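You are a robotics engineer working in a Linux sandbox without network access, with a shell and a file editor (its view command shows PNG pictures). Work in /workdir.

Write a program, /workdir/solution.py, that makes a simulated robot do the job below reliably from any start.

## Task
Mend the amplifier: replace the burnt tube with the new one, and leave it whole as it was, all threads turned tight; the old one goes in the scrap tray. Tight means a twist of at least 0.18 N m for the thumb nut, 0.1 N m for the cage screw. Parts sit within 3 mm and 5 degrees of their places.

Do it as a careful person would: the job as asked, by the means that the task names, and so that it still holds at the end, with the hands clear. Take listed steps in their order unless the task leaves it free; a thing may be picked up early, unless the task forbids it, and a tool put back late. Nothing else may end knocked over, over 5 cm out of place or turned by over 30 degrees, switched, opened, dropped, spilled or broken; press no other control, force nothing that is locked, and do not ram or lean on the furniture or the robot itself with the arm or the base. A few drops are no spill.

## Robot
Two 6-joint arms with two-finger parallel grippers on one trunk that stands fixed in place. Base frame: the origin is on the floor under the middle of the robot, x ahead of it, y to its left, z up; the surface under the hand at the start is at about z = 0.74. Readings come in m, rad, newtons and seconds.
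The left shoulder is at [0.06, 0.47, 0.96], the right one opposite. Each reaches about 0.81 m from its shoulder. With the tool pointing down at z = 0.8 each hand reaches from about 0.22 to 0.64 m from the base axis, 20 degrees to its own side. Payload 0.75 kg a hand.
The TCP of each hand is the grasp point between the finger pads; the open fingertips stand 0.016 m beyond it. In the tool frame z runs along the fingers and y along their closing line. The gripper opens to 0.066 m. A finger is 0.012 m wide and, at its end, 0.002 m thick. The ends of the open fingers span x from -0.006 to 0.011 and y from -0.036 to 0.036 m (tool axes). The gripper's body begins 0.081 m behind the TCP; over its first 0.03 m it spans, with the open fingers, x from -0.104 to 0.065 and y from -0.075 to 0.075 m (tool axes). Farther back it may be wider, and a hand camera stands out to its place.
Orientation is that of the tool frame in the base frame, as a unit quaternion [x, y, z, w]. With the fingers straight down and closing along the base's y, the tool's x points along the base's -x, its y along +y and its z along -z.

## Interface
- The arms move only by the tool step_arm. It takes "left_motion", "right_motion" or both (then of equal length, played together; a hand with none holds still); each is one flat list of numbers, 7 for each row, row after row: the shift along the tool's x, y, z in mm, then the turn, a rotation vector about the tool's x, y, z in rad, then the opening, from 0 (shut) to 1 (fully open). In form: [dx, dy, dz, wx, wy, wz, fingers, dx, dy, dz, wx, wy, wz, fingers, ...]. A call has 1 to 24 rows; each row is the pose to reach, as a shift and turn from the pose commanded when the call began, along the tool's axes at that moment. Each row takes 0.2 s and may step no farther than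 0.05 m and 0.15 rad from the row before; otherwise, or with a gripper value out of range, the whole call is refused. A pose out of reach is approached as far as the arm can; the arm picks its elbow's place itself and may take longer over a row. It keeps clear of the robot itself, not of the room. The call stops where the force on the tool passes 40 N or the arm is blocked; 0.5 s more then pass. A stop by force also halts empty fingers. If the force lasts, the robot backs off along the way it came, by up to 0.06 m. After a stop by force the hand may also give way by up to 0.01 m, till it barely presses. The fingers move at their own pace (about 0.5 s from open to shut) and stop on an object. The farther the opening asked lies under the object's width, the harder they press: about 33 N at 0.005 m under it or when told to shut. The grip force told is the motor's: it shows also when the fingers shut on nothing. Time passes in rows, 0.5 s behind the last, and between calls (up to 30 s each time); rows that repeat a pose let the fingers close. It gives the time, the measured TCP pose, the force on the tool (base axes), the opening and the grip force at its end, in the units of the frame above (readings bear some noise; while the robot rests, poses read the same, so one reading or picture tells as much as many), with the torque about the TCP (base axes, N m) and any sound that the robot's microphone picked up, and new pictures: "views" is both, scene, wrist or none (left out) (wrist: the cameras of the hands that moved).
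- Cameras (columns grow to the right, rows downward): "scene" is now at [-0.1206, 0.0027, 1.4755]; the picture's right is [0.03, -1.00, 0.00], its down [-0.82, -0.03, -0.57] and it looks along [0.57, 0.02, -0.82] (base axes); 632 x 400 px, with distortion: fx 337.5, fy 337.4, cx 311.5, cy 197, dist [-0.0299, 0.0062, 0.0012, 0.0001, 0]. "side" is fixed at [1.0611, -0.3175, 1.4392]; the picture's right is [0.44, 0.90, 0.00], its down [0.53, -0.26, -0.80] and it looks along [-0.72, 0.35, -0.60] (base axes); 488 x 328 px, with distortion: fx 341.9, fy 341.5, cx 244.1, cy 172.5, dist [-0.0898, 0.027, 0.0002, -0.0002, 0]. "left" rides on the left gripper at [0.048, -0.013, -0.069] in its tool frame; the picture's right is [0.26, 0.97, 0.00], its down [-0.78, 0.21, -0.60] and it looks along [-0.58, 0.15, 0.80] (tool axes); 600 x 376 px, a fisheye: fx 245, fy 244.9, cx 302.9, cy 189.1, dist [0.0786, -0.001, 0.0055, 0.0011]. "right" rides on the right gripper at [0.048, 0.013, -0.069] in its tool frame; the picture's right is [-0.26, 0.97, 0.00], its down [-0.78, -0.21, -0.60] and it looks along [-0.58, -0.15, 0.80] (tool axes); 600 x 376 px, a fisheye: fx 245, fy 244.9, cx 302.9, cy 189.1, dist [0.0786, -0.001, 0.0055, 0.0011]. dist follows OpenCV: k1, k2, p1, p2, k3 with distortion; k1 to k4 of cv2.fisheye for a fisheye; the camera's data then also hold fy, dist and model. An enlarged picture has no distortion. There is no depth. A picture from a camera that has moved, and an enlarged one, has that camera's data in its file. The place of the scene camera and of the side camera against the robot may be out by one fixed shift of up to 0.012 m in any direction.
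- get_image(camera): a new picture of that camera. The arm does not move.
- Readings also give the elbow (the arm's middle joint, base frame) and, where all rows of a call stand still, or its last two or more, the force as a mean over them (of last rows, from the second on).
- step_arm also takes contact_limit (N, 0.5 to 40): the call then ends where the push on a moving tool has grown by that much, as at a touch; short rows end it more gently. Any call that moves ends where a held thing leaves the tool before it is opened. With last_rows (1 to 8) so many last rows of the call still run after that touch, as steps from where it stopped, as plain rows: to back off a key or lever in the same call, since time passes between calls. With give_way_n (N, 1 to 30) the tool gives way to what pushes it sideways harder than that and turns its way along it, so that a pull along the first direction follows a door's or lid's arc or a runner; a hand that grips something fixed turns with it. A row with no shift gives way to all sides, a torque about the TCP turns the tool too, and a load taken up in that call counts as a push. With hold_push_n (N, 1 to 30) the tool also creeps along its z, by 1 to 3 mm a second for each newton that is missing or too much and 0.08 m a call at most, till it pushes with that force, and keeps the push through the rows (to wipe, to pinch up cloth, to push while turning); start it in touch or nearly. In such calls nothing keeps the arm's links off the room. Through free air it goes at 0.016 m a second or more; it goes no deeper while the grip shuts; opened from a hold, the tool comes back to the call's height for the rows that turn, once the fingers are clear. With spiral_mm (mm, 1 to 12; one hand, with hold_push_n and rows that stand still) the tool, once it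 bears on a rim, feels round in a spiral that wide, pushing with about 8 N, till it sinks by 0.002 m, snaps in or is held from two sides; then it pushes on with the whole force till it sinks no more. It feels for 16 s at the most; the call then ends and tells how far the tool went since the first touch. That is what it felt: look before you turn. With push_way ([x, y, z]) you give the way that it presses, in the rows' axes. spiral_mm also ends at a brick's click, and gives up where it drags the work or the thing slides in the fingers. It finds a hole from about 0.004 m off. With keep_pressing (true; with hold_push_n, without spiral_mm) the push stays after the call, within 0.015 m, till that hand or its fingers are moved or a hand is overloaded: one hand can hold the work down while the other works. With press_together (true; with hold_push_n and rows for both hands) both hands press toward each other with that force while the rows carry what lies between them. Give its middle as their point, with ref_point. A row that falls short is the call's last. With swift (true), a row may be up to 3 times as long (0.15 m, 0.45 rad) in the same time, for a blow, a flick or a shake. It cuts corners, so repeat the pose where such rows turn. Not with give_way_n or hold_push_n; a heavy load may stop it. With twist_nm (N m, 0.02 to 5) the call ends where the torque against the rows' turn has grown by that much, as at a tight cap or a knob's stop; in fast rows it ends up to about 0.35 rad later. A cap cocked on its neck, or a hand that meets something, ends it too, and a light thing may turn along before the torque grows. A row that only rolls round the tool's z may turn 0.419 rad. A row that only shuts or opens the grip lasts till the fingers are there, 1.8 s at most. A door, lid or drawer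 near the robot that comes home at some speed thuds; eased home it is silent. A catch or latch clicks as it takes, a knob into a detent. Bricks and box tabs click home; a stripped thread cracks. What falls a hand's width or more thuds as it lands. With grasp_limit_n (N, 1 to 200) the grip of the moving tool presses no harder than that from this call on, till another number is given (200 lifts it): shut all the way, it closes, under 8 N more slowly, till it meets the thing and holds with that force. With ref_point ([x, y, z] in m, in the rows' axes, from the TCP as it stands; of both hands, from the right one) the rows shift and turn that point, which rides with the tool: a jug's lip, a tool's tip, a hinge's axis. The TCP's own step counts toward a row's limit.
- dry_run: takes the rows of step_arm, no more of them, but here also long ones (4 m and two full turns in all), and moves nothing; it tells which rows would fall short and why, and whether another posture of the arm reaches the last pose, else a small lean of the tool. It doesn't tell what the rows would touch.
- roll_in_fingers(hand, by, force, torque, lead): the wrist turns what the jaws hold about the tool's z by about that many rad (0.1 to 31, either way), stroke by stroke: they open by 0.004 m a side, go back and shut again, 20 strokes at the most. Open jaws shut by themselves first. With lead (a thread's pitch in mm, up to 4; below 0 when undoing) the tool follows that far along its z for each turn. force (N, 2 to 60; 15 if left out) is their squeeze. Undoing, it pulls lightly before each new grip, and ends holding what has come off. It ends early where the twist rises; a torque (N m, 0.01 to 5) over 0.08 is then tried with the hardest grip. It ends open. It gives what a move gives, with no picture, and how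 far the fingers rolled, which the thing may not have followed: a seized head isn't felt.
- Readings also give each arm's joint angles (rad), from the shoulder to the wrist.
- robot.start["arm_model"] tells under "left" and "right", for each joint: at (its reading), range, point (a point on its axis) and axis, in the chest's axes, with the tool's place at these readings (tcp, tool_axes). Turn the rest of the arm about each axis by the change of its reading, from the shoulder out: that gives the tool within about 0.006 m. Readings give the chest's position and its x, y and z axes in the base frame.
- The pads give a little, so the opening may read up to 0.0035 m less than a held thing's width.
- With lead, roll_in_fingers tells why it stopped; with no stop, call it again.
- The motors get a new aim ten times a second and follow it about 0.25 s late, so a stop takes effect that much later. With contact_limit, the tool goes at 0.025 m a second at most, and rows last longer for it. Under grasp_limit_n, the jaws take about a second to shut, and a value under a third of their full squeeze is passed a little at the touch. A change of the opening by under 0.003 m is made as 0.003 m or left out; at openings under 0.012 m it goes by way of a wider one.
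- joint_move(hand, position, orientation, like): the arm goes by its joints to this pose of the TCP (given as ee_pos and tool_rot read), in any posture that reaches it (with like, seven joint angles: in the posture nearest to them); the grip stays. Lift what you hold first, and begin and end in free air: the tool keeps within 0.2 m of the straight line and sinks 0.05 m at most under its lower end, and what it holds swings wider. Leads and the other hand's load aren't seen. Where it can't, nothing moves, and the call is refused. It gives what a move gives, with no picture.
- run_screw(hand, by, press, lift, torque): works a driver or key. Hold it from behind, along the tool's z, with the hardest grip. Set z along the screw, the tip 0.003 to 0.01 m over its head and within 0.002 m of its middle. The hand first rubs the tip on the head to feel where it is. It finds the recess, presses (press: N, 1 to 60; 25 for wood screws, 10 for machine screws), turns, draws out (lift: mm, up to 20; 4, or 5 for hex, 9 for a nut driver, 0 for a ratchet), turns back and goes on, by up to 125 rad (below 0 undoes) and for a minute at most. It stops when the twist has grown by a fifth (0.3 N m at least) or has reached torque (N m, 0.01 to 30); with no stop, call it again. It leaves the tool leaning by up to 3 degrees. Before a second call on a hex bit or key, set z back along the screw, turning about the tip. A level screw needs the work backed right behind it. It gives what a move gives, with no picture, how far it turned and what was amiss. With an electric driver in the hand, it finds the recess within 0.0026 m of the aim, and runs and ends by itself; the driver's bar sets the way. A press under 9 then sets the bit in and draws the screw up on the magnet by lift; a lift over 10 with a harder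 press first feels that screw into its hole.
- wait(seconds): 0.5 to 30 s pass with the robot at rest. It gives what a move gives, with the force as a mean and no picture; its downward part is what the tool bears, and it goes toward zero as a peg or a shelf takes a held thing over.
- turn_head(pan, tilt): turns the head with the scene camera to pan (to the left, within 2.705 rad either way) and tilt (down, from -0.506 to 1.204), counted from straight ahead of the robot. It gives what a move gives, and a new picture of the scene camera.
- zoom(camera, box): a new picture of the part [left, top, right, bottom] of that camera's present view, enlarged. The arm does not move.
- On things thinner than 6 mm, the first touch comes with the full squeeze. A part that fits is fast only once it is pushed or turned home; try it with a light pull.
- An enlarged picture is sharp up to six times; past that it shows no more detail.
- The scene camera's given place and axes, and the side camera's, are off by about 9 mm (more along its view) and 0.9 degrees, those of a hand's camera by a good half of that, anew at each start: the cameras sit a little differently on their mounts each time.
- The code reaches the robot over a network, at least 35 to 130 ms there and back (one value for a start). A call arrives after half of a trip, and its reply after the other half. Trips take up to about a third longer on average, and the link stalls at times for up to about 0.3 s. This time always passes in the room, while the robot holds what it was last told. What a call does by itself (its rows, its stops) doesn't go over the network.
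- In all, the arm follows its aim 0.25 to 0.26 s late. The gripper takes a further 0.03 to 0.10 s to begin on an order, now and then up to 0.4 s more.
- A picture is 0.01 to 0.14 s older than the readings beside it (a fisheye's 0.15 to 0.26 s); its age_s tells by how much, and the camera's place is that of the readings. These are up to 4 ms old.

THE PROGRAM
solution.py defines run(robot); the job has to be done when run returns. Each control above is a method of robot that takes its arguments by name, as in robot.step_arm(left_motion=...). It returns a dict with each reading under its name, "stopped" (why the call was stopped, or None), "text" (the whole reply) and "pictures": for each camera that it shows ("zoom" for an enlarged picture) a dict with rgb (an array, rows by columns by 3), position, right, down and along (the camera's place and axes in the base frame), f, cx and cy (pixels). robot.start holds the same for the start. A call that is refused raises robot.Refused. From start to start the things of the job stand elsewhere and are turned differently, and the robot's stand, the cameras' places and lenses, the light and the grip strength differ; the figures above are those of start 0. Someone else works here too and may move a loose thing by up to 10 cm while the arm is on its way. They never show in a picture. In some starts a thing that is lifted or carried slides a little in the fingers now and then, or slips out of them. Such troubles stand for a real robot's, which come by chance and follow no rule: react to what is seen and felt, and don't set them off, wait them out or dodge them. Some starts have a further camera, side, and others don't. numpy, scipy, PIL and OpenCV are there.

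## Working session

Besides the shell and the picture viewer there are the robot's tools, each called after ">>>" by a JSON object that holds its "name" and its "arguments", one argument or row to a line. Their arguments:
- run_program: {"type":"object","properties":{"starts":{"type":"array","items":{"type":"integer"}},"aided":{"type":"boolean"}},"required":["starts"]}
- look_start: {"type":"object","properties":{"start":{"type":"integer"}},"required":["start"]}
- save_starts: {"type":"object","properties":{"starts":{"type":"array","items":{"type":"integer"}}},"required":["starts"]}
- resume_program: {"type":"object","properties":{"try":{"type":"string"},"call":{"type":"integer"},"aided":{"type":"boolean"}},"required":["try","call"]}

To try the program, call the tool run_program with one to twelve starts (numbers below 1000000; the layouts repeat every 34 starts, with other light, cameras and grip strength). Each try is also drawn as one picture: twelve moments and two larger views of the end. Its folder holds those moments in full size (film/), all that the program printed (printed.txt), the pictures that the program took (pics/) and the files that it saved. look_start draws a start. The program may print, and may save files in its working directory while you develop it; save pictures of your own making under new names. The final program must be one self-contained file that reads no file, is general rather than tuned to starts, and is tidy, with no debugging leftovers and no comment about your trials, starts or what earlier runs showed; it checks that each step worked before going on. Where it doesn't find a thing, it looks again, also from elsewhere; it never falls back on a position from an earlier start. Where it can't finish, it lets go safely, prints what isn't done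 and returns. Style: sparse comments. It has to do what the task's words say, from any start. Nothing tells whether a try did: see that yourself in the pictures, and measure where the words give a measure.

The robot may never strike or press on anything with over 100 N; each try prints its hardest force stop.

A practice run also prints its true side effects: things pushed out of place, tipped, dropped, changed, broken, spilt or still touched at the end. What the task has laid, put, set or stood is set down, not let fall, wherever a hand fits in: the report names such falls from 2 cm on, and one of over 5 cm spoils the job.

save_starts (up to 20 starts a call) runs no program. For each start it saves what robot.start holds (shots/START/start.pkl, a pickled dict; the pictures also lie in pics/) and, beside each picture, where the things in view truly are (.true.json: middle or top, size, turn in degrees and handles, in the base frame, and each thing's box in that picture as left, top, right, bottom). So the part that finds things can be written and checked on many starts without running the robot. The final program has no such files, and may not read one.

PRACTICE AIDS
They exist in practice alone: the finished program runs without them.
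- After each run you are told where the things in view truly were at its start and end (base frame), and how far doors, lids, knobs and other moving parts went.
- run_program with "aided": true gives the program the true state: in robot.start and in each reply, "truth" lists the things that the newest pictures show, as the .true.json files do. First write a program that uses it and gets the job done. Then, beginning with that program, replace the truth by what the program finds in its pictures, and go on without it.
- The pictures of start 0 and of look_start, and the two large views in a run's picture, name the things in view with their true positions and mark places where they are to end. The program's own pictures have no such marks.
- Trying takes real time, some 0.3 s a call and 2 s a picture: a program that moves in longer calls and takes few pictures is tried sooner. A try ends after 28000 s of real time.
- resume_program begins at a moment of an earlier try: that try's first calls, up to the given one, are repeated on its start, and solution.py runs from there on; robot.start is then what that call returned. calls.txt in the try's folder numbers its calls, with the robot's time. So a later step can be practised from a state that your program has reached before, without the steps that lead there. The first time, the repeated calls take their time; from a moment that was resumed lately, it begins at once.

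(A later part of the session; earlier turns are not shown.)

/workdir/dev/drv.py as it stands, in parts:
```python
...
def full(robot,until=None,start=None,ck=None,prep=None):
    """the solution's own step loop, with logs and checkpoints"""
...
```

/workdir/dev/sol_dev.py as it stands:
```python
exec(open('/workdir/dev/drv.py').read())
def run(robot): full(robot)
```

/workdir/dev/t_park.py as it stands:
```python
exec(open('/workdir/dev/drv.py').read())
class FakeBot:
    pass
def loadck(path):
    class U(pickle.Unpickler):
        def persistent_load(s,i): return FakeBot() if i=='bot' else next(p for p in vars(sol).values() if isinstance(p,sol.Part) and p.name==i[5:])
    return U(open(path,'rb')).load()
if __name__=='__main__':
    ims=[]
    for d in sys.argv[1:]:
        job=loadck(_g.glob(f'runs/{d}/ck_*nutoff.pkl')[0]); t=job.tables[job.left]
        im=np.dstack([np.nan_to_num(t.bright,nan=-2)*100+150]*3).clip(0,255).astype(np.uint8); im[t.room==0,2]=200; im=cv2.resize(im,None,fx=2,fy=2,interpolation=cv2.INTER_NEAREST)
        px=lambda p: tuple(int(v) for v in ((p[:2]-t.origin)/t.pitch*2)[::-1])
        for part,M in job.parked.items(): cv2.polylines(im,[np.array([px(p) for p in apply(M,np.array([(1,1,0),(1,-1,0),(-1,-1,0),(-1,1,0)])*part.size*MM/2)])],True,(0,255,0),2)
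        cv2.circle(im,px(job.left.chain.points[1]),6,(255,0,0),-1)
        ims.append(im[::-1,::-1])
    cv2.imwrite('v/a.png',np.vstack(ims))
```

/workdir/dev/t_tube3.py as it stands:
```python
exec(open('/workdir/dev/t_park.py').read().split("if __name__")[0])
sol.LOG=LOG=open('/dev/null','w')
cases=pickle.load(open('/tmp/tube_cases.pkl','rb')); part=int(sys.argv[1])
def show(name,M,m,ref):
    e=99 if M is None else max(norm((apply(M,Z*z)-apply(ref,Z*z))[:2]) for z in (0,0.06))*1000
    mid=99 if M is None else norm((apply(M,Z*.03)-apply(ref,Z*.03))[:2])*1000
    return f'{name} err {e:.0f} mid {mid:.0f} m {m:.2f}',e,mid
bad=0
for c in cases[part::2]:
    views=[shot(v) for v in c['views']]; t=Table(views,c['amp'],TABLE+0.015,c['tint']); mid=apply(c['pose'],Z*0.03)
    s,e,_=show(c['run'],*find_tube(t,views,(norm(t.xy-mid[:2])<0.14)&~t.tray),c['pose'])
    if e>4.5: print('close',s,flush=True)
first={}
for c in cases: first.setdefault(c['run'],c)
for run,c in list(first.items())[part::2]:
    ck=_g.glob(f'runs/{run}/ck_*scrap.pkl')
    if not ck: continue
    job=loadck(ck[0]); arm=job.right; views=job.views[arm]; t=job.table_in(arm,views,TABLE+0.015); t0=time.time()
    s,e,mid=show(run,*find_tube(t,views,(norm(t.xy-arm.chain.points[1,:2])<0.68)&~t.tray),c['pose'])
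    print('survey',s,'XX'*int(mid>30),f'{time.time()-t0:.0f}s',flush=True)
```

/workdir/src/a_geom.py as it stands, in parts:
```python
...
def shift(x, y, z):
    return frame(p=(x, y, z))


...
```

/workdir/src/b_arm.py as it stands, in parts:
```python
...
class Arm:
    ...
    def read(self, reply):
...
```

```bash
cd /workdir && sed -i 's/job.table_in(arm,views,TABLE+0.015)/Table(views,job.amp[arm],TABLE+0.015,job.tables[arm].tint)/; 1s#.*#exec(open("/workdir/dev/ck.py").read())#' dev/t_tube3.py && (timeout 560 python dev/t_tube3.py 0 > /tmp/o0.txt 2>&1 & timeout 560 python dev/t_tube3.py 1 > /tmp/o1.txt 2>&1; wait); cat /tmp/o0.txt /tmp/o1.txt | grep -c survey; cat /tmp/o0.txt /tmp/o1.txt | grep "XX\|close\|Error"
cat > solution.py <<'E'
exec(open('/workdir/dev/drv.py').read())
def prep(job):
    for a in job.cell.arms: a.aim=a.q.copy(); a.adrift=True
    job.left.grip=0.0; job.cell.fallen=shift(0.275,0.195,0.88)
def run(robot): full(robot,until='new',ck='/workdir/runs/093_start605/ck_*_p2.pkl',prep=prep)
E
sed -n '372,374p' runs/096_start605/calls.txt; head -3 runs/096_start605/calls.txt; grep -n " 728.5 s" runs/096_start605/calls.txt
```

```text
52
close 081_start405 err 60 mid 30 m 0.42
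372 725.9 s step_arm
373 728.5 s step_arm
374 729.6 s step_arm
1 0.8 s joint_move
2 1.6 s joint_move
3 7.1 s step_arm
373:373 728.5 s step_arm
```

>>> {"name": "resume_program", "arguments": {
  "try": "096_start605",
  "call": 373
}}

```text
start 605: the program ran to its end; ended at 942 s after 137 calls; force stops 0; side effects: none; picture: runs/097_start605/film.png
truly, at the start (base frame, m): tube retainer bar middle [0.359, 0.084, 0.879], turned -90.0 degrees; tube cage middle [0.359, 0.06, 0.873], turned -90.0 degrees; rectifier tube middle [0.359, -0.006, 0.838], turned -90.0 degrees; tube middle [0.359, 0.048, 0.842], turned -90.0 degrees; tube middle [0.226, -0.018, 0.755], turned 40.0 degrees; thumb nut middle [0.359, 0.084, 0.893], turned -90.0 degrees; cage screw middle [0.359, 0.168, 0.916], turned -90.0 degrees; cage screw middle [0.359, -0.048, 0.916], turned -90.0 degrees; burnt tube middle [0.359, 0.12, 0.842], turned -90.0 degrees; scrap top [0.405, -0.283, 0.744], turned 161.0 degrees; tube power amplifier middle [0.395, 0.06, 0.829], turned -90.0 degrees; cross screwdriver middle [0.419, -0.137, 0.755], turned 8.0 degrees; scrap tray middle [0.405, -0.283, 0.756], turned 161.0 degrees; leaflet middle [0.681, -0.017, 0.873], turned -80.0 degrees
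truly, at the end (base frame, m): tube retainer bar middle [0.396, 0.278, 0.746], turned 0.0 degrees; tube cage middle [0.454, 0.429, 0.817], turned 0.0 degrees; rectifier tube middle [0.359, -0.006, 0.838], turned -90.0 degrees; tube middle [0.359, 0.048, 0.842], turned -90.0 degrees; tube middle [0.359, 0.12, 0.842], turned -90.0 degrees; thumb nut middle [0.26, 0.278, 0.748], turned 34.0 degrees; cage screw middle [0.346, 0.429, 0.86], turned 138.0 degrees; burnt tube middle [0.403, -0.289, 0.759], turned -41.0 degrees; scrap top [0.405, -0.283, 0.744], turned 161.0 degrees; tube power amplifier middle [0.395, 0.06, 0.829], turned -90.0 degrees; cross screwdriver middle [0.419, -0.137, 0.755], turned 8.0 degrees; scrap tray middle [0.405, -0.283, 0.756], turned 161.0 degrees; leaflet middle [0.681, -0.017, 0.873], turned -80.0 degrees; medium diffuser block middle [0.53, -0.585, 0.778], turned 95.0 degrees
restored /workdir/runs/093_start605/ck_622.6_p2.pkl
plug the new tube in: resumed
   at call 0 ('Trouble', ['step:112'])
['new@137'] t=942 n=137 real=230 cpu=17
```

```bash
cd /workdir && cp dev/sol_dev.py solution.py
```

```text
(no output)
```

>>> {"name": "resume_program", "arguments": {
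  "try": "093_start609",
  "call": 187
}}

```text
start 609: the program ran to its end; ended at 961 s after 336 calls; force stops 1, the hardest at 40 N; side effects: none; picture: runs/098_start609/film.png
truly, at the start (base frame, m): tube retainer bar middle [0.336, 0.172, 0.879], turned -45.0 degrees; tube cage middle [0.353, 0.155, 0.873], turned -45.0 degrees; rectifier tube middle [0.4, 0.108, 0.838], turned -45.0 degrees; tube middle [0.361, 0.146, 0.842], turned -45.0 degrees; tube middle [0.385, -0.03, 0.755], turned -86.0 degrees; thumb nut middle [0.336, 0.172, 0.893], turned -45.0 degrees; cage screw middle [0.276, 0.231, 0.916], turned -45.0 degrees; cage screw middle [0.429, 0.078, 0.916], turned -45.0 degrees; burnt tube middle [0.31, 0.197, 0.842], turned -45.0 degrees; scrap top [0.613, -0.096, 0.744], turned 130.0 degrees; tube power amplifier middle [0.378, 0.18, 0.829], turned -45.0 degrees; cross screwdriver middle [0.562, 0.045, 0.755], turned 43.0 degrees; leaflet middle [0.588, 0.344, 0.873], turned -41.0 degrees
truly, at the end (base frame, m): tube retainer bar middle [0.301, -0.06, 0.746], turned -45.0 degrees; tube cage middle [0.344, 0.587, 0.817], turned 45.0 degrees; rectifier tube middle [0.4, 0.108, 0.838], turned -45.0 degrees; tube middle [0.361, 0.146, 0.842], turned -45.0 degrees; tube middle [0.505, -0.227, 0.755], turned -113.0 degrees; thumb nut middle [0.271, 0.015, 0.748], turned 43.0 degrees; cage screw middle [0.268, 0.51, 0.86], turned 179.0 degrees; burnt tube middle [0.595, -0.106, 0.76], turned -42.0 degrees; scrap top [0.613, -0.096, 0.744], turned 130.0 degrees; tube power amplifier middle [0.378, 0.18, 0.829], turned -45.0 degrees; leaflet middle [0.588, 0.344, 0.873], turned -41.0 degrees
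restored /workdir/runs/093_start609/ck_368.4_p0.pkl
plug the new tube in: the new tube does not go into its socket the right way
   at call 250 ('Trouble', ['fit_new:970'])
plug the new tube in: the left hand did not get hold
   at call 279 ('Trouble', ['fit_new:961', 'hand_to_left:891', 'take_by_top:858'])
plug the new tube in: the left hand did not get hold
   at call 294 ('Trouble', ['fit_new:961', 'hand_to_left:891', 'take_by_top:858'])
plug the new tube in: the left hand did not get hold
   at call 309 ('Trouble', ['fit_new:961', 'hand_to_left:891', 'take_by_top:858'])
plug the new tube in: the left hand did not get hold
   at call 324 ('Trouble', ['fit_new:961', 'hand_to_left:891', 'take_by_top:858'])
GAVE UP at new
['p2@124'] t=961 n=336 real=679 cpu=49
```

```bash
cd /workdir && sed -n '/===== new/,$p' runs/098_start609/log.txt | grep -v "^#   miss\| zoom \|get_image\|dry_run\|^# fit" | cut -c1-200 > /tmp/l.txt; grep -n "^# " /tmp/l.txt | cut -c1-330; grep -n -m1 plug_tube /tmp/l.txt
```

```text
1:# ===== new
8:# close 0.4296963715053817
9:# grip 0.033 [13.2 18.5] [[0.253, -0.207, 0.945, -0.012], [-0.053, -0.978, -0.2, 0.003], [0.966, -0.0, -0.259, 0.01]]
40:# misses [[2.9, 12.8, 4.2], [5.0, 2.5, 2.9], [5.3, 7.8, 2.9], [4.3, 4.4, 2.9], [2.3, 5.5, -0.7], [2.4, 2.6, 2.4]] [ 1.5783 -0.6194  3.7013] [-0.0243 -0.0881  0.3408] 82 [0.5995 0.6186 0.6033 0.5934 0.
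41:# room 0.0 0.20974044170246678 [ 0.0016 -0.0002  0.0104]
69:# misses [[2.4, 30.0, 0.9], [5.1, 3.9, 1.5], [5.1, 21.7, 0.7], [4.7, 8.8, 0.6], [3.1, 13.5, 1.4], [1.6, 41.7, 0.2]] [1.8826 0.1299 3.6333] [-0.6782 -0.201   1.1456] 268 [0.0491 0.3561 0.7053 0.657  0.
70:# room 0.012682021652023905 0.44292117930240066 [0.0041 0.0001 0.0125]
81:# key -6.770941027683075 0.7881693243980408
109:# TROUBLE the new tube does not go into its socket the right way Trouble ['fit_new:970']
134:# TROUBLE the left hand did not get hold Trouble ['fit_new:961', 'hand_to_left:891', 'take_by_top:858']
147:# TROUBLE the left hand did not get hold Trouble ['fit_new:961', 'hand_to_left:891', 'take_by_top:858']
160:# TROUBLE the left hand did not get hold Trouble ['fit_new:961', 'hand_to_left:891', 'take_by_top:858']
173:# TROUBLE the left hand did not get hold Trouble ['fit_new:961', 'hand_to_left:891', 'take_by_top:858']
72:214 764.4 l go<travel<plug_tube n=24 tip=[308.1 195.8 942.7] tilt=[-0.4  0.5] q6=-0.024 bend=1.59 w=24.5 sq=34 F=[ 1.3 -1.   6.4] 
```

```bash
cd /workdir && sed -n '72,135p' /tmp/l.txt | cut -c1-185 | sed 's/ bend=[0-9.]*//; s/<attempt//'
```

```text
214 764.4 l go<travel<plug_tube n=24 tip=[308.1 195.8 942.7] tilt=[-0.4  0.5] q6=-0.024 w=24.5 sq=34 F=[ 1.3 -1.   6.4] 
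215 765.3 l go<travel<plug_tube n=2 tip=[308.1 195.3 904.7] tilt=[-0.4  0.5] q6=-0.024 w=24.5 sq=34 F=[ 2.1 -1.9  5.4] 
216 767.1 l place<hover<insert n=6 tip=[307.4 195.1 873.5] tilt=[-0.3  0.4] q6=-0.024 w=24.5 sq=33 F=[ 2.  -2.5  6.8] 
217 769.1 l place<hover<insert n=7 tip=[308.8 194.7 873.3] tilt=[-0.4  0.5] q6=-0.027 w=24.5 sq=33 F=[ 1.1 -3.4  6.2] 
218 771.1 l lower<insert<plug_tube n=7 tip=[308.7 194.4 860.6] tilt=[-0.4  0.2] q6=-0.028 w=24.5 sq=33 F=[ 1.9 -3.4 12.3] 
219 772.5 l lower<insert<plug_tube n=4 tip=[309.  193.9 859.1] tilt=[-0.1 -0.1] q6=-0.026 w=24.5 sq=33 F=[-2.1  1.2 23.5] heard: snap
220 773.5 l push<plug_tube<fit_new n=2 tip=[308.8 194.  859.2] tilt=[-0.1 -0.1] q6=-0.026 w=24.5 sq=34 F=[ 4.3 -4.5  4.4] 
221 774.5 l set_grip<let_go<plug_tube n=1 tip=[309.1 193.9 859.2] tilt=[-0.  -0.2] q6=-0.027 w=38.5 sq=0 F=[ 6.1 -5.   1.3] 
222 776.2 l go<let_go<plug_tube n=6 tip=[308.  195.5 917.6] tilt=[-0.  -0.2] q6=-0.026 w=38.5 sq=0 F=[-1.3 -0.7 -8.5] 
# key -6.770941027683075 0.7881693243980408
224 777.2 l set_grip<grasp<pull_tube n=1 tip=[308.  195.4 918.6] tilt=[-0.  -0.2] q6=-0.026 w=38.5 sq=0 F=[ 1.2 -0.6 -8.7] 
225 779.2 l go<travel<grasp n=7 tip=[307.5 195.9 904.8] tilt=[-0.1  0.3] q6=-0.006 w=38.5 sq=0 F=[ 2.5 -0.9  5.9] 
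226 781.0 l place<hover<grasp n=6 tip=[307.7 195.9 890.9] tilt=[-0.2  0.1] q6=-0.011 w=38.5 sq=0 F=[ 0.4 -1.8  6.8] 
227 783.0 l lower<grasp<pull_tube n=7 tip=[308.3 195.9 856.5] tilt=[-0.3  0.1] q6=-0.016 w=38.5 sq=0 F=[ 0.3 -2.3  6.4] 
228 783.9 l set_grip<grasp<pull_tube n=1 tip=[307.6 195.3 856.3] tilt=[-0.3  0.1] q6=-0.009 w=24.5 sq=33 F=[ 2.1 -0.6  8. ] 
229 785.5 l push<pull_tube<fit_new n=5 tip=[309.7 192.8 864.4] tilt=[ 0.4 -0.7] q6=-0.009 w=24.5 sq=33 F=[-1.   0.6 -9.3] heard: pop
230 787.1 l go<pull_tube<fit_new n=5 tip=[307.4 197.2 913.6] tilt=[-0.5  0.6] q6=-0.010 w=24.5 sq=33 F=[-0.6 -0.9 -9.7] 
231 787.9 r go<travel<rest n=1 tip=[ 300.1 -378.8 1042.8] tilt=[-0.4 -0.1] q6=-0.145 w=65.9 sq=0 F=[0.5 1.8 7.3] 
232 790.3 l go<travel<plug_tube n=9 tip=[308.2 195.8 905.2] tilt=[-0.7  0.2] q6=0.099 w=24.5 sq=34 F=[ 0.2 -2.9  6.1] 
233 792.0 l place<hover<insert n=6 tip=[307.4 194.8 876. ] tilt=[-0.4  0.2] q6=0.107 w=24.5 sq=33 F=[ 1.2 -2.4  5.2] 
234 793.8 l place<hover<insert n=6 tip=[308.  195.9 876. ] tilt=[-0.6  0.3] q6=0.104 w=24.5 sq=33 F=[ 0.6 -0.8  5. ] 
235 795.8 l lower<insert<plug_tube n=7 tip=[311.8 192.1 868.8] tilt=[ 0.3 -0.9] q6=0.101 w=24.5 sq=33 F=[ 4.5 -5.8 20.6] 
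236 807.4 l feel_in<insert<plug_tube n=2 tip=[301.7 188.5 867. ] tilt=[ 0.  -0.3] q6=0.130 w=24.5 sq=33 F=[  8.8 -10.2  12.4] the left tool went since the first touch: [-0.01,
237 809.2 l go<plug_tube<fit_new n=6 tip=[306.3 199.4 902.6] tilt=[-0.6  0.4] q6=0.111 w=24.5 sq=33 F=[-0.6  1.4 -9.8] 
238 810.0 r go<travel<rest n=1 tip=[ 300.1 -379.2 1043.9] tilt=[ 0.1 -0.2] q6=-0.144 w=65.9 sq=0 F=[ 2.5  1.4 -4.5] 
239 811.3 l go<travel<plug_tube n=4 tip=[304.3 203.  974.3] tilt=[-1.1  0.9] q6=0.105 w=24.5 sq=33 F=[ 0.1 -1.7 -9.2] 
240 812.1 joint_move anchor<travel<plug_tube 
241 813.7 l go<travel<plug_tube n=5 tip=[307.4 196.  905.6] tilt=[-0.3  0.2] q6=0.110 w=24.5 sq=33 F=[ 1.8 -0.6  5.6] 
242 815.6 l place<hover<insert n=6 tip=[306.9 194.2 876.2] tilt=[-0.3  0.3] q6=0.110 w=24.5 sq=33 F=[ 0.8 -3.4  6.4] 
243 817.4 l place<hover<insert n=6 tip=[308.2 195.7 875.6] tilt=[-0.3  0.3] q6=0.107 w=24.5 sq=34 F=[ 1.2 -2.7  5.7] 
244 819.4 l lower<insert<plug_tube n=7 tip=[310.9 194.8 866.2] tilt=[ 0.2 -0.5] q6=0.104 w=24.5 sq=33 F=[ 2.4 -3.7 14.7] 
245 820.7 l lower<insert<plug_tube n=4 tip=[314.9 191.8 864.3] tilt=[ 1.1 -1.4] q6=0.101 w=24.5 sq=33 F=[ 5.8 -4.7 21. ] 
246 821.8 l push<plug_tube<fit_new n=2 tip=[315.2 191.5 864. ] tilt=[ 1.2 -1.5] q6=0.099 w=24.5 sq=33 F=[ 1.9 -3.9 20.8] 
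247 822.8 l push<plug_tube<fit_new n=2 tip=[312.2 195.5 855.4] tilt=[ 0.3 -0.5] q6=0.101 w=24.5 sq=34 F=[-2.   1.2 16.1] 
248 824.0 l push<plug_tube<fit_new n=3 tip=[312.8 195.  855. ] tilt=[ 0.5 -0.6] q6=0.101 w=24.5 sq=33 F=[ 2.1 -2.1 32.2] 
249 825.5 l push<plug_tube<fit_new n=2 tip=[313.7 194.4 855. ] tilt=[ 0.7 -0.9] q6=0.096 w=24.5 sq=33 F=[ 0.5 -1.9  0.5] stops so far: 1, the hardest at 40 N | stopped in row 
250 827.5 l go<plug_tube<fit_new n=7 tip=[309.  193.3 909.4] tilt=[ 0.3 -0.7] q6=0.109 w=24.5 sq=33 F=[-0.2  0.1 -9.4] stops so far: 1, the hardest at 40 N
# TROUBLE the new tube does not go into its socket the right way Trouble ['fit_new:970']
251 829.3 l back_off n=6 tip=[310.5 191.7 953.1] tilt=[ 0.7 -1.3] q6=0.112 w=24.5 sq=33 F=[  0.4   0.3 -10.2] stops so far: 1, the hardest at 40 N
252 830.6 l go<travel<present n=4 tip=[ 311.   191.2 1022.4] tilt=[ 1.2 -1.7] q6=0.118 w=24.5 sq=33 F=[ 1.9 -0.5 -9.1] stops so far: 1, the hardest at 40 N
253 831.5 joint_move anchor<travel<present stops so far: 1, the hardest at 40 N
254 836.5 l go<travel<present n=22 tip=[ 280.2   35.2 1028.4] tilt=[  0.  -40.6] q6=2.053 w=24.5 sq=32 F=[1.9 1.3 4.6] stops so far: 1, the hardest at 40 N
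255 837.2 r set_grip<take_by_base<hand_to_right n=1 tip=[ 300.8 -379.2 1047.9] tilt=[0.7 0.2] q6=-0.147 w=65.9 sq=0 F=[ 0.7 -0.9 -0.2] stops so far: 1, the hardest at 40 N
256 842.5 r go<travel<take_by_base n=23 tip=[ 280.9  -38.1 1042.3] tilt=[-0.3 40.2] q6=2.147 w=65.9 sq=0 F=[-6.6 -9.9 -2.2] stops so far: 1, the hardest at 40 N
258 844.2 r go<travel<take_by_base n=4 tip=[ 284.2  -13.5 1034.8] tilt=[-0.3 40. ] q6=2.272 w=65.9 sq=0 F=[ -6.  -11.8  -2.9] stops so far: 1, the hardest at 40 N
260 845.5 r go<take_by_base<hand_to_right n=3 tip=[ 282.7   12.5 1007.3] tilt=[-0.4 40. ] q6=2.248 w=65.9 sq=0 F=[ -6.3 -11.2  -1.1] stops so far: 1, the hardest at 40 N
261 847.3 r place<hover<take_by_base n=6 tip=[ 282.7   13.4 1007. ] tilt=[-0.2 40.2] q6=2.236 w=65.9 sq=0 F=[0.8 1.4 5.5] stops so far: 1, the hardest at 40 N
262 849.3 r place<hover<take_by_base n=7 tip=[ 283.    12.6 1011. ] tilt=[-0.2 40.2] q6=2.251 w=65.9 sq=0 F=[1.  2.4 6.2] stops so far: 1, the hardest at 40 N
263 850.9 r set_grip<take_by_base<hand_to_right n=1 tip=[ 282.8   12.9 1010.1] tilt=[-0.4 40.3] q6=2.239 w=31.0 sq=33 F=[-3.9 -3.4  1.8] stops so far: 1, the hardest at 40 N
264 852.4 l set_grip<withdraw<hand_to_right n=1 tip=[ 279.4   34.5 1025.9] tilt=[ -0.1 -40.5] q6=2.051 w=65.9 sq=0 F=[-5.3  4.3  0.3] stops so far: 1, the hardest at 40 N
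265 854.0 l go<withdraw<hand_to_right n=5 tip=[ 280.5   69.5 1058.6] tilt=[ -0.2 -40.5] q6=2.059 w=65.9 sq=0 F=[  7.1 -10.1  -0.1] stops so far: 1, the hardest at 40 N
266 858.6 l go<travel<rest n=20 tip=[ 297.6  379.5 1043.8] tilt=[-0.3  0. ] q6=-0.194 w=65.9 sq=0 F=[ 0.7 -2.6 -2.8] stops so far: 1, the hardest at 40 N
267 860.2 r go<travel<present n=5 tip=[280.2  14.4 990.6] tilt=[-0.3 40.1] q6=2.138 w=31.0 sq=33 F=[2.1 2.2 5.7] stops so far: 1, the hardest at 40 N
268 861.0 l set_grip<take_by_top<hand_to_left n=1 tip=[ 297.7  380.  1044.1] tilt=[-0.2  0.1] q6=-0.195 w=65.9 sq=0 F=[ 0.7 -2.5 -3.6] stops so far: 1, the hardest at 40 N
269 864.4 l go<travel<take_by_top n=14 tip=[ 281.4   65.8 1058.4] tilt=[ -0.5 -40.4] q6=-1.077 w=65.9 sq=0 F=[-7.2 10.9 -3.7] stops so far: 1, the hardest at 40 N
270 865.8 l roll<take_by_top<hand_to_left n=4 tip=[ 281.7   62.5 1059.3] tilt=[ -0.5 -40.8] q6=-2.094 w=65.9 sq=0 F=[-5.7  8.8 -2.1] stops so far: 1, the hardest at 40 N
272 868.0 l roll<take_by_top<hand_to_left n=7 tip=[ 282.    62.2 1059.4] tilt=[ -0.4 -40.9] q6=-0.006 w=65.9 sq=0 F=[-2.   3.4 -0.3] stops so far: 1, the hardest at 40 N
274 870.1 l roll<take_by_top<hand_to_left n=7 tip=[ 281.9   62.3 1059.3] tilt=[ -0.5 -40.8] q6=2.098 w=65.9 sq=0 F=[-0.4  0.6  0.7] stops so far: 1, the hardest at 40 N
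276 871.3 l roll<take_by_top<hand_to_left n=1 tip=[ 281.7   62.1 1059.5] tilt=[ -0.5 -40.9] q6=2.082 w=65.9 sq=0 F=[-0.7  0.1  1.2] stops so far: 1, the hardest at 40 N
277 872.7 l go<take_by_top<hand_to_left n=4 tip=[ 277.6   31.4 1021.9] tilt=[ -3.3 -41.3] q6=2.093 w=65.9 sq=0 F=[-7.3 11.5 -2.8] stops so far: 1, the hardest at 40 N
278 874.5 l place<hover<take_by_top n=6 tip=[ 277.5   30.9 1024.3] tilt=[ -3.3 -41.8] q6=2.075 w=65.9 sq=0 F=[ 1.4 -1.6  7. ] stops so far: 1, the hardest at 40 N
279 876.2 l set_grip<take_by_top<hand_to_left n=1 tip=[ 277.7   31.5 1021.9] tilt=[ -3.3 -41.4] q6=2.086 w=0.0 sq=26 F=[-5.6  4.  -0.3] stops so far: 1, the hardest at 40 N
# TROUBLE the left hand did not get hold Trouble ['fit_new:961', 'hand_to_left:891', 'take_by_top:858']
280 877.1 l set_grip<back_off n=1 tip=[ 277.8   31.6 1021.7] tilt=[ -3.4 -41.4] q6=2.093 w=29.9 sq=0 F=[-1.4  4.1  1.2] stops so far: 1, the hardest at 40 N
```

```bash
cd /workdir; ls runs | tail -5; wc -l src/*.py; grep -n "def \|^class " src/g_job.py
```

```text
094_start453
095_start605
096_start605
097_start605
098_start609
   280 src/a_geom.py
   397 src/b_arm.py
    76 src/c_calib.py
   121 src/d_fit.py
   129 src/d_parts.py
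   215 src/e_find.py
   117 src/f_thread.py
  1018 src/g_job.py
    12 src/h_run.py
  2365 total
21:class Job:
22:    def __init__(self, robot):
31:    def calibrate(self):
50:    def rest(self, arm):
53:    def survey(self, arm):
67:    def find_amp(self):
80:    def follow_amp(self):
98:    def look_round(self, arm, shape, guess, top, radius):
116:    def thread_of(self, post):
136:    def undo_screw(self, post, spare=0.4):
141:    def do_screw(self, post):
146:    def check_rise(self, thread, shape, tight, rise):
157:    def obstacles(self, arm, but=None):
162:    def parking(self, part, grips, boxes, least=0.009):
168:        def cost(pose, room):
173:        def suits(tool, spare):
185:    def grasp(self, arm, pose, part, width, clear, spare=0.016, within=1.2 * MM):
202:    def elbow_room(self):
206:    def cage_way(self, end):
219:    def park(self, part):
240:    def on_table(self, part):
252:    def lift(self, part):
255:    def take_off(self, part):
263:    def obtain(self, part):
270:    def look_about(self, arm, point, height):
284:    def table_in(self, views, z):
287:    def spot_part(self, part, views):
303:    def find_part(self, part):
316:    def grip_on(self, part, lying, usual):
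331:    def move_cage(self):
339:    def fetch(self, part):
361:    def in_hand(self, part, guess, *ranges):
369:    def sits_well(self, part):
378:    def pull_off_stud(self, part, pose):
391:    def put_over_stud(self, part, entry):
406:    def insert(self, arm, pose, point, entry, depth=0.0):
417:    def front_view(self, cage):
421:    def end_view(self, cage):
430:    def note_seat(self):
447:    def see_cage(self, closely=True):
462:    def lift_cage(self):
480:    def screws_enter(self, goal):
496:    def line_up_cage(self):
518:    def cage_on(self):
545:    def lift_nut(self):
564:    def nut_on(self):
568:    def do_nut(self):
576:    def bar_grip(self):
580:    def lift_bar(self):
587:    def bar_on(self):
593:    def tube_tops(self):
599:    def find_burnt(self):
605:    def seat_room(self, grip):
612:    def seat_grip(self):
615:    def pull_tube(self):
630:    def present(self, arm):
635:    def see_tube(self, shape, guess, views, shifts, turns, grain=0.3):
643:    def side_view(self, tube):
646:    def take_by_base(self):
666:    def withdraw(self, arm, back=0.05):
670:    def hand_to_right(self):
680:    def bring_down(self, arm, spots, boxes):
700:    def lay_down(self, arm):
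705:        def cost(pose, room):
715:    def first_possible(self, arm, ways):
725:    def locate_tray(self):
740:    def scrap_tube(self):
755:    def look_at(self, point, height):
761:    def locate_tube(self, skip):
790:    def tube_grips(self, arm, tube, table):
814:    def take_up(self, arm, tube, table):
825:    def pick_tube(self):
834:    def take_by_top(self, grip=None):
861:    def inspect_tube(self):
886:    def hand_to_left(self):
904:    def plug_tube(self):
926:    def key_turn(self):
937:    def scrap_burnt(self):
955:    def fit_new(self):
974:    def steps(self):
985:    def attempt(self, text, step, tries=5):
998:    def back_off(self):
1010:    def empty_hands(self):
1016:    def clear_hands(self):
```

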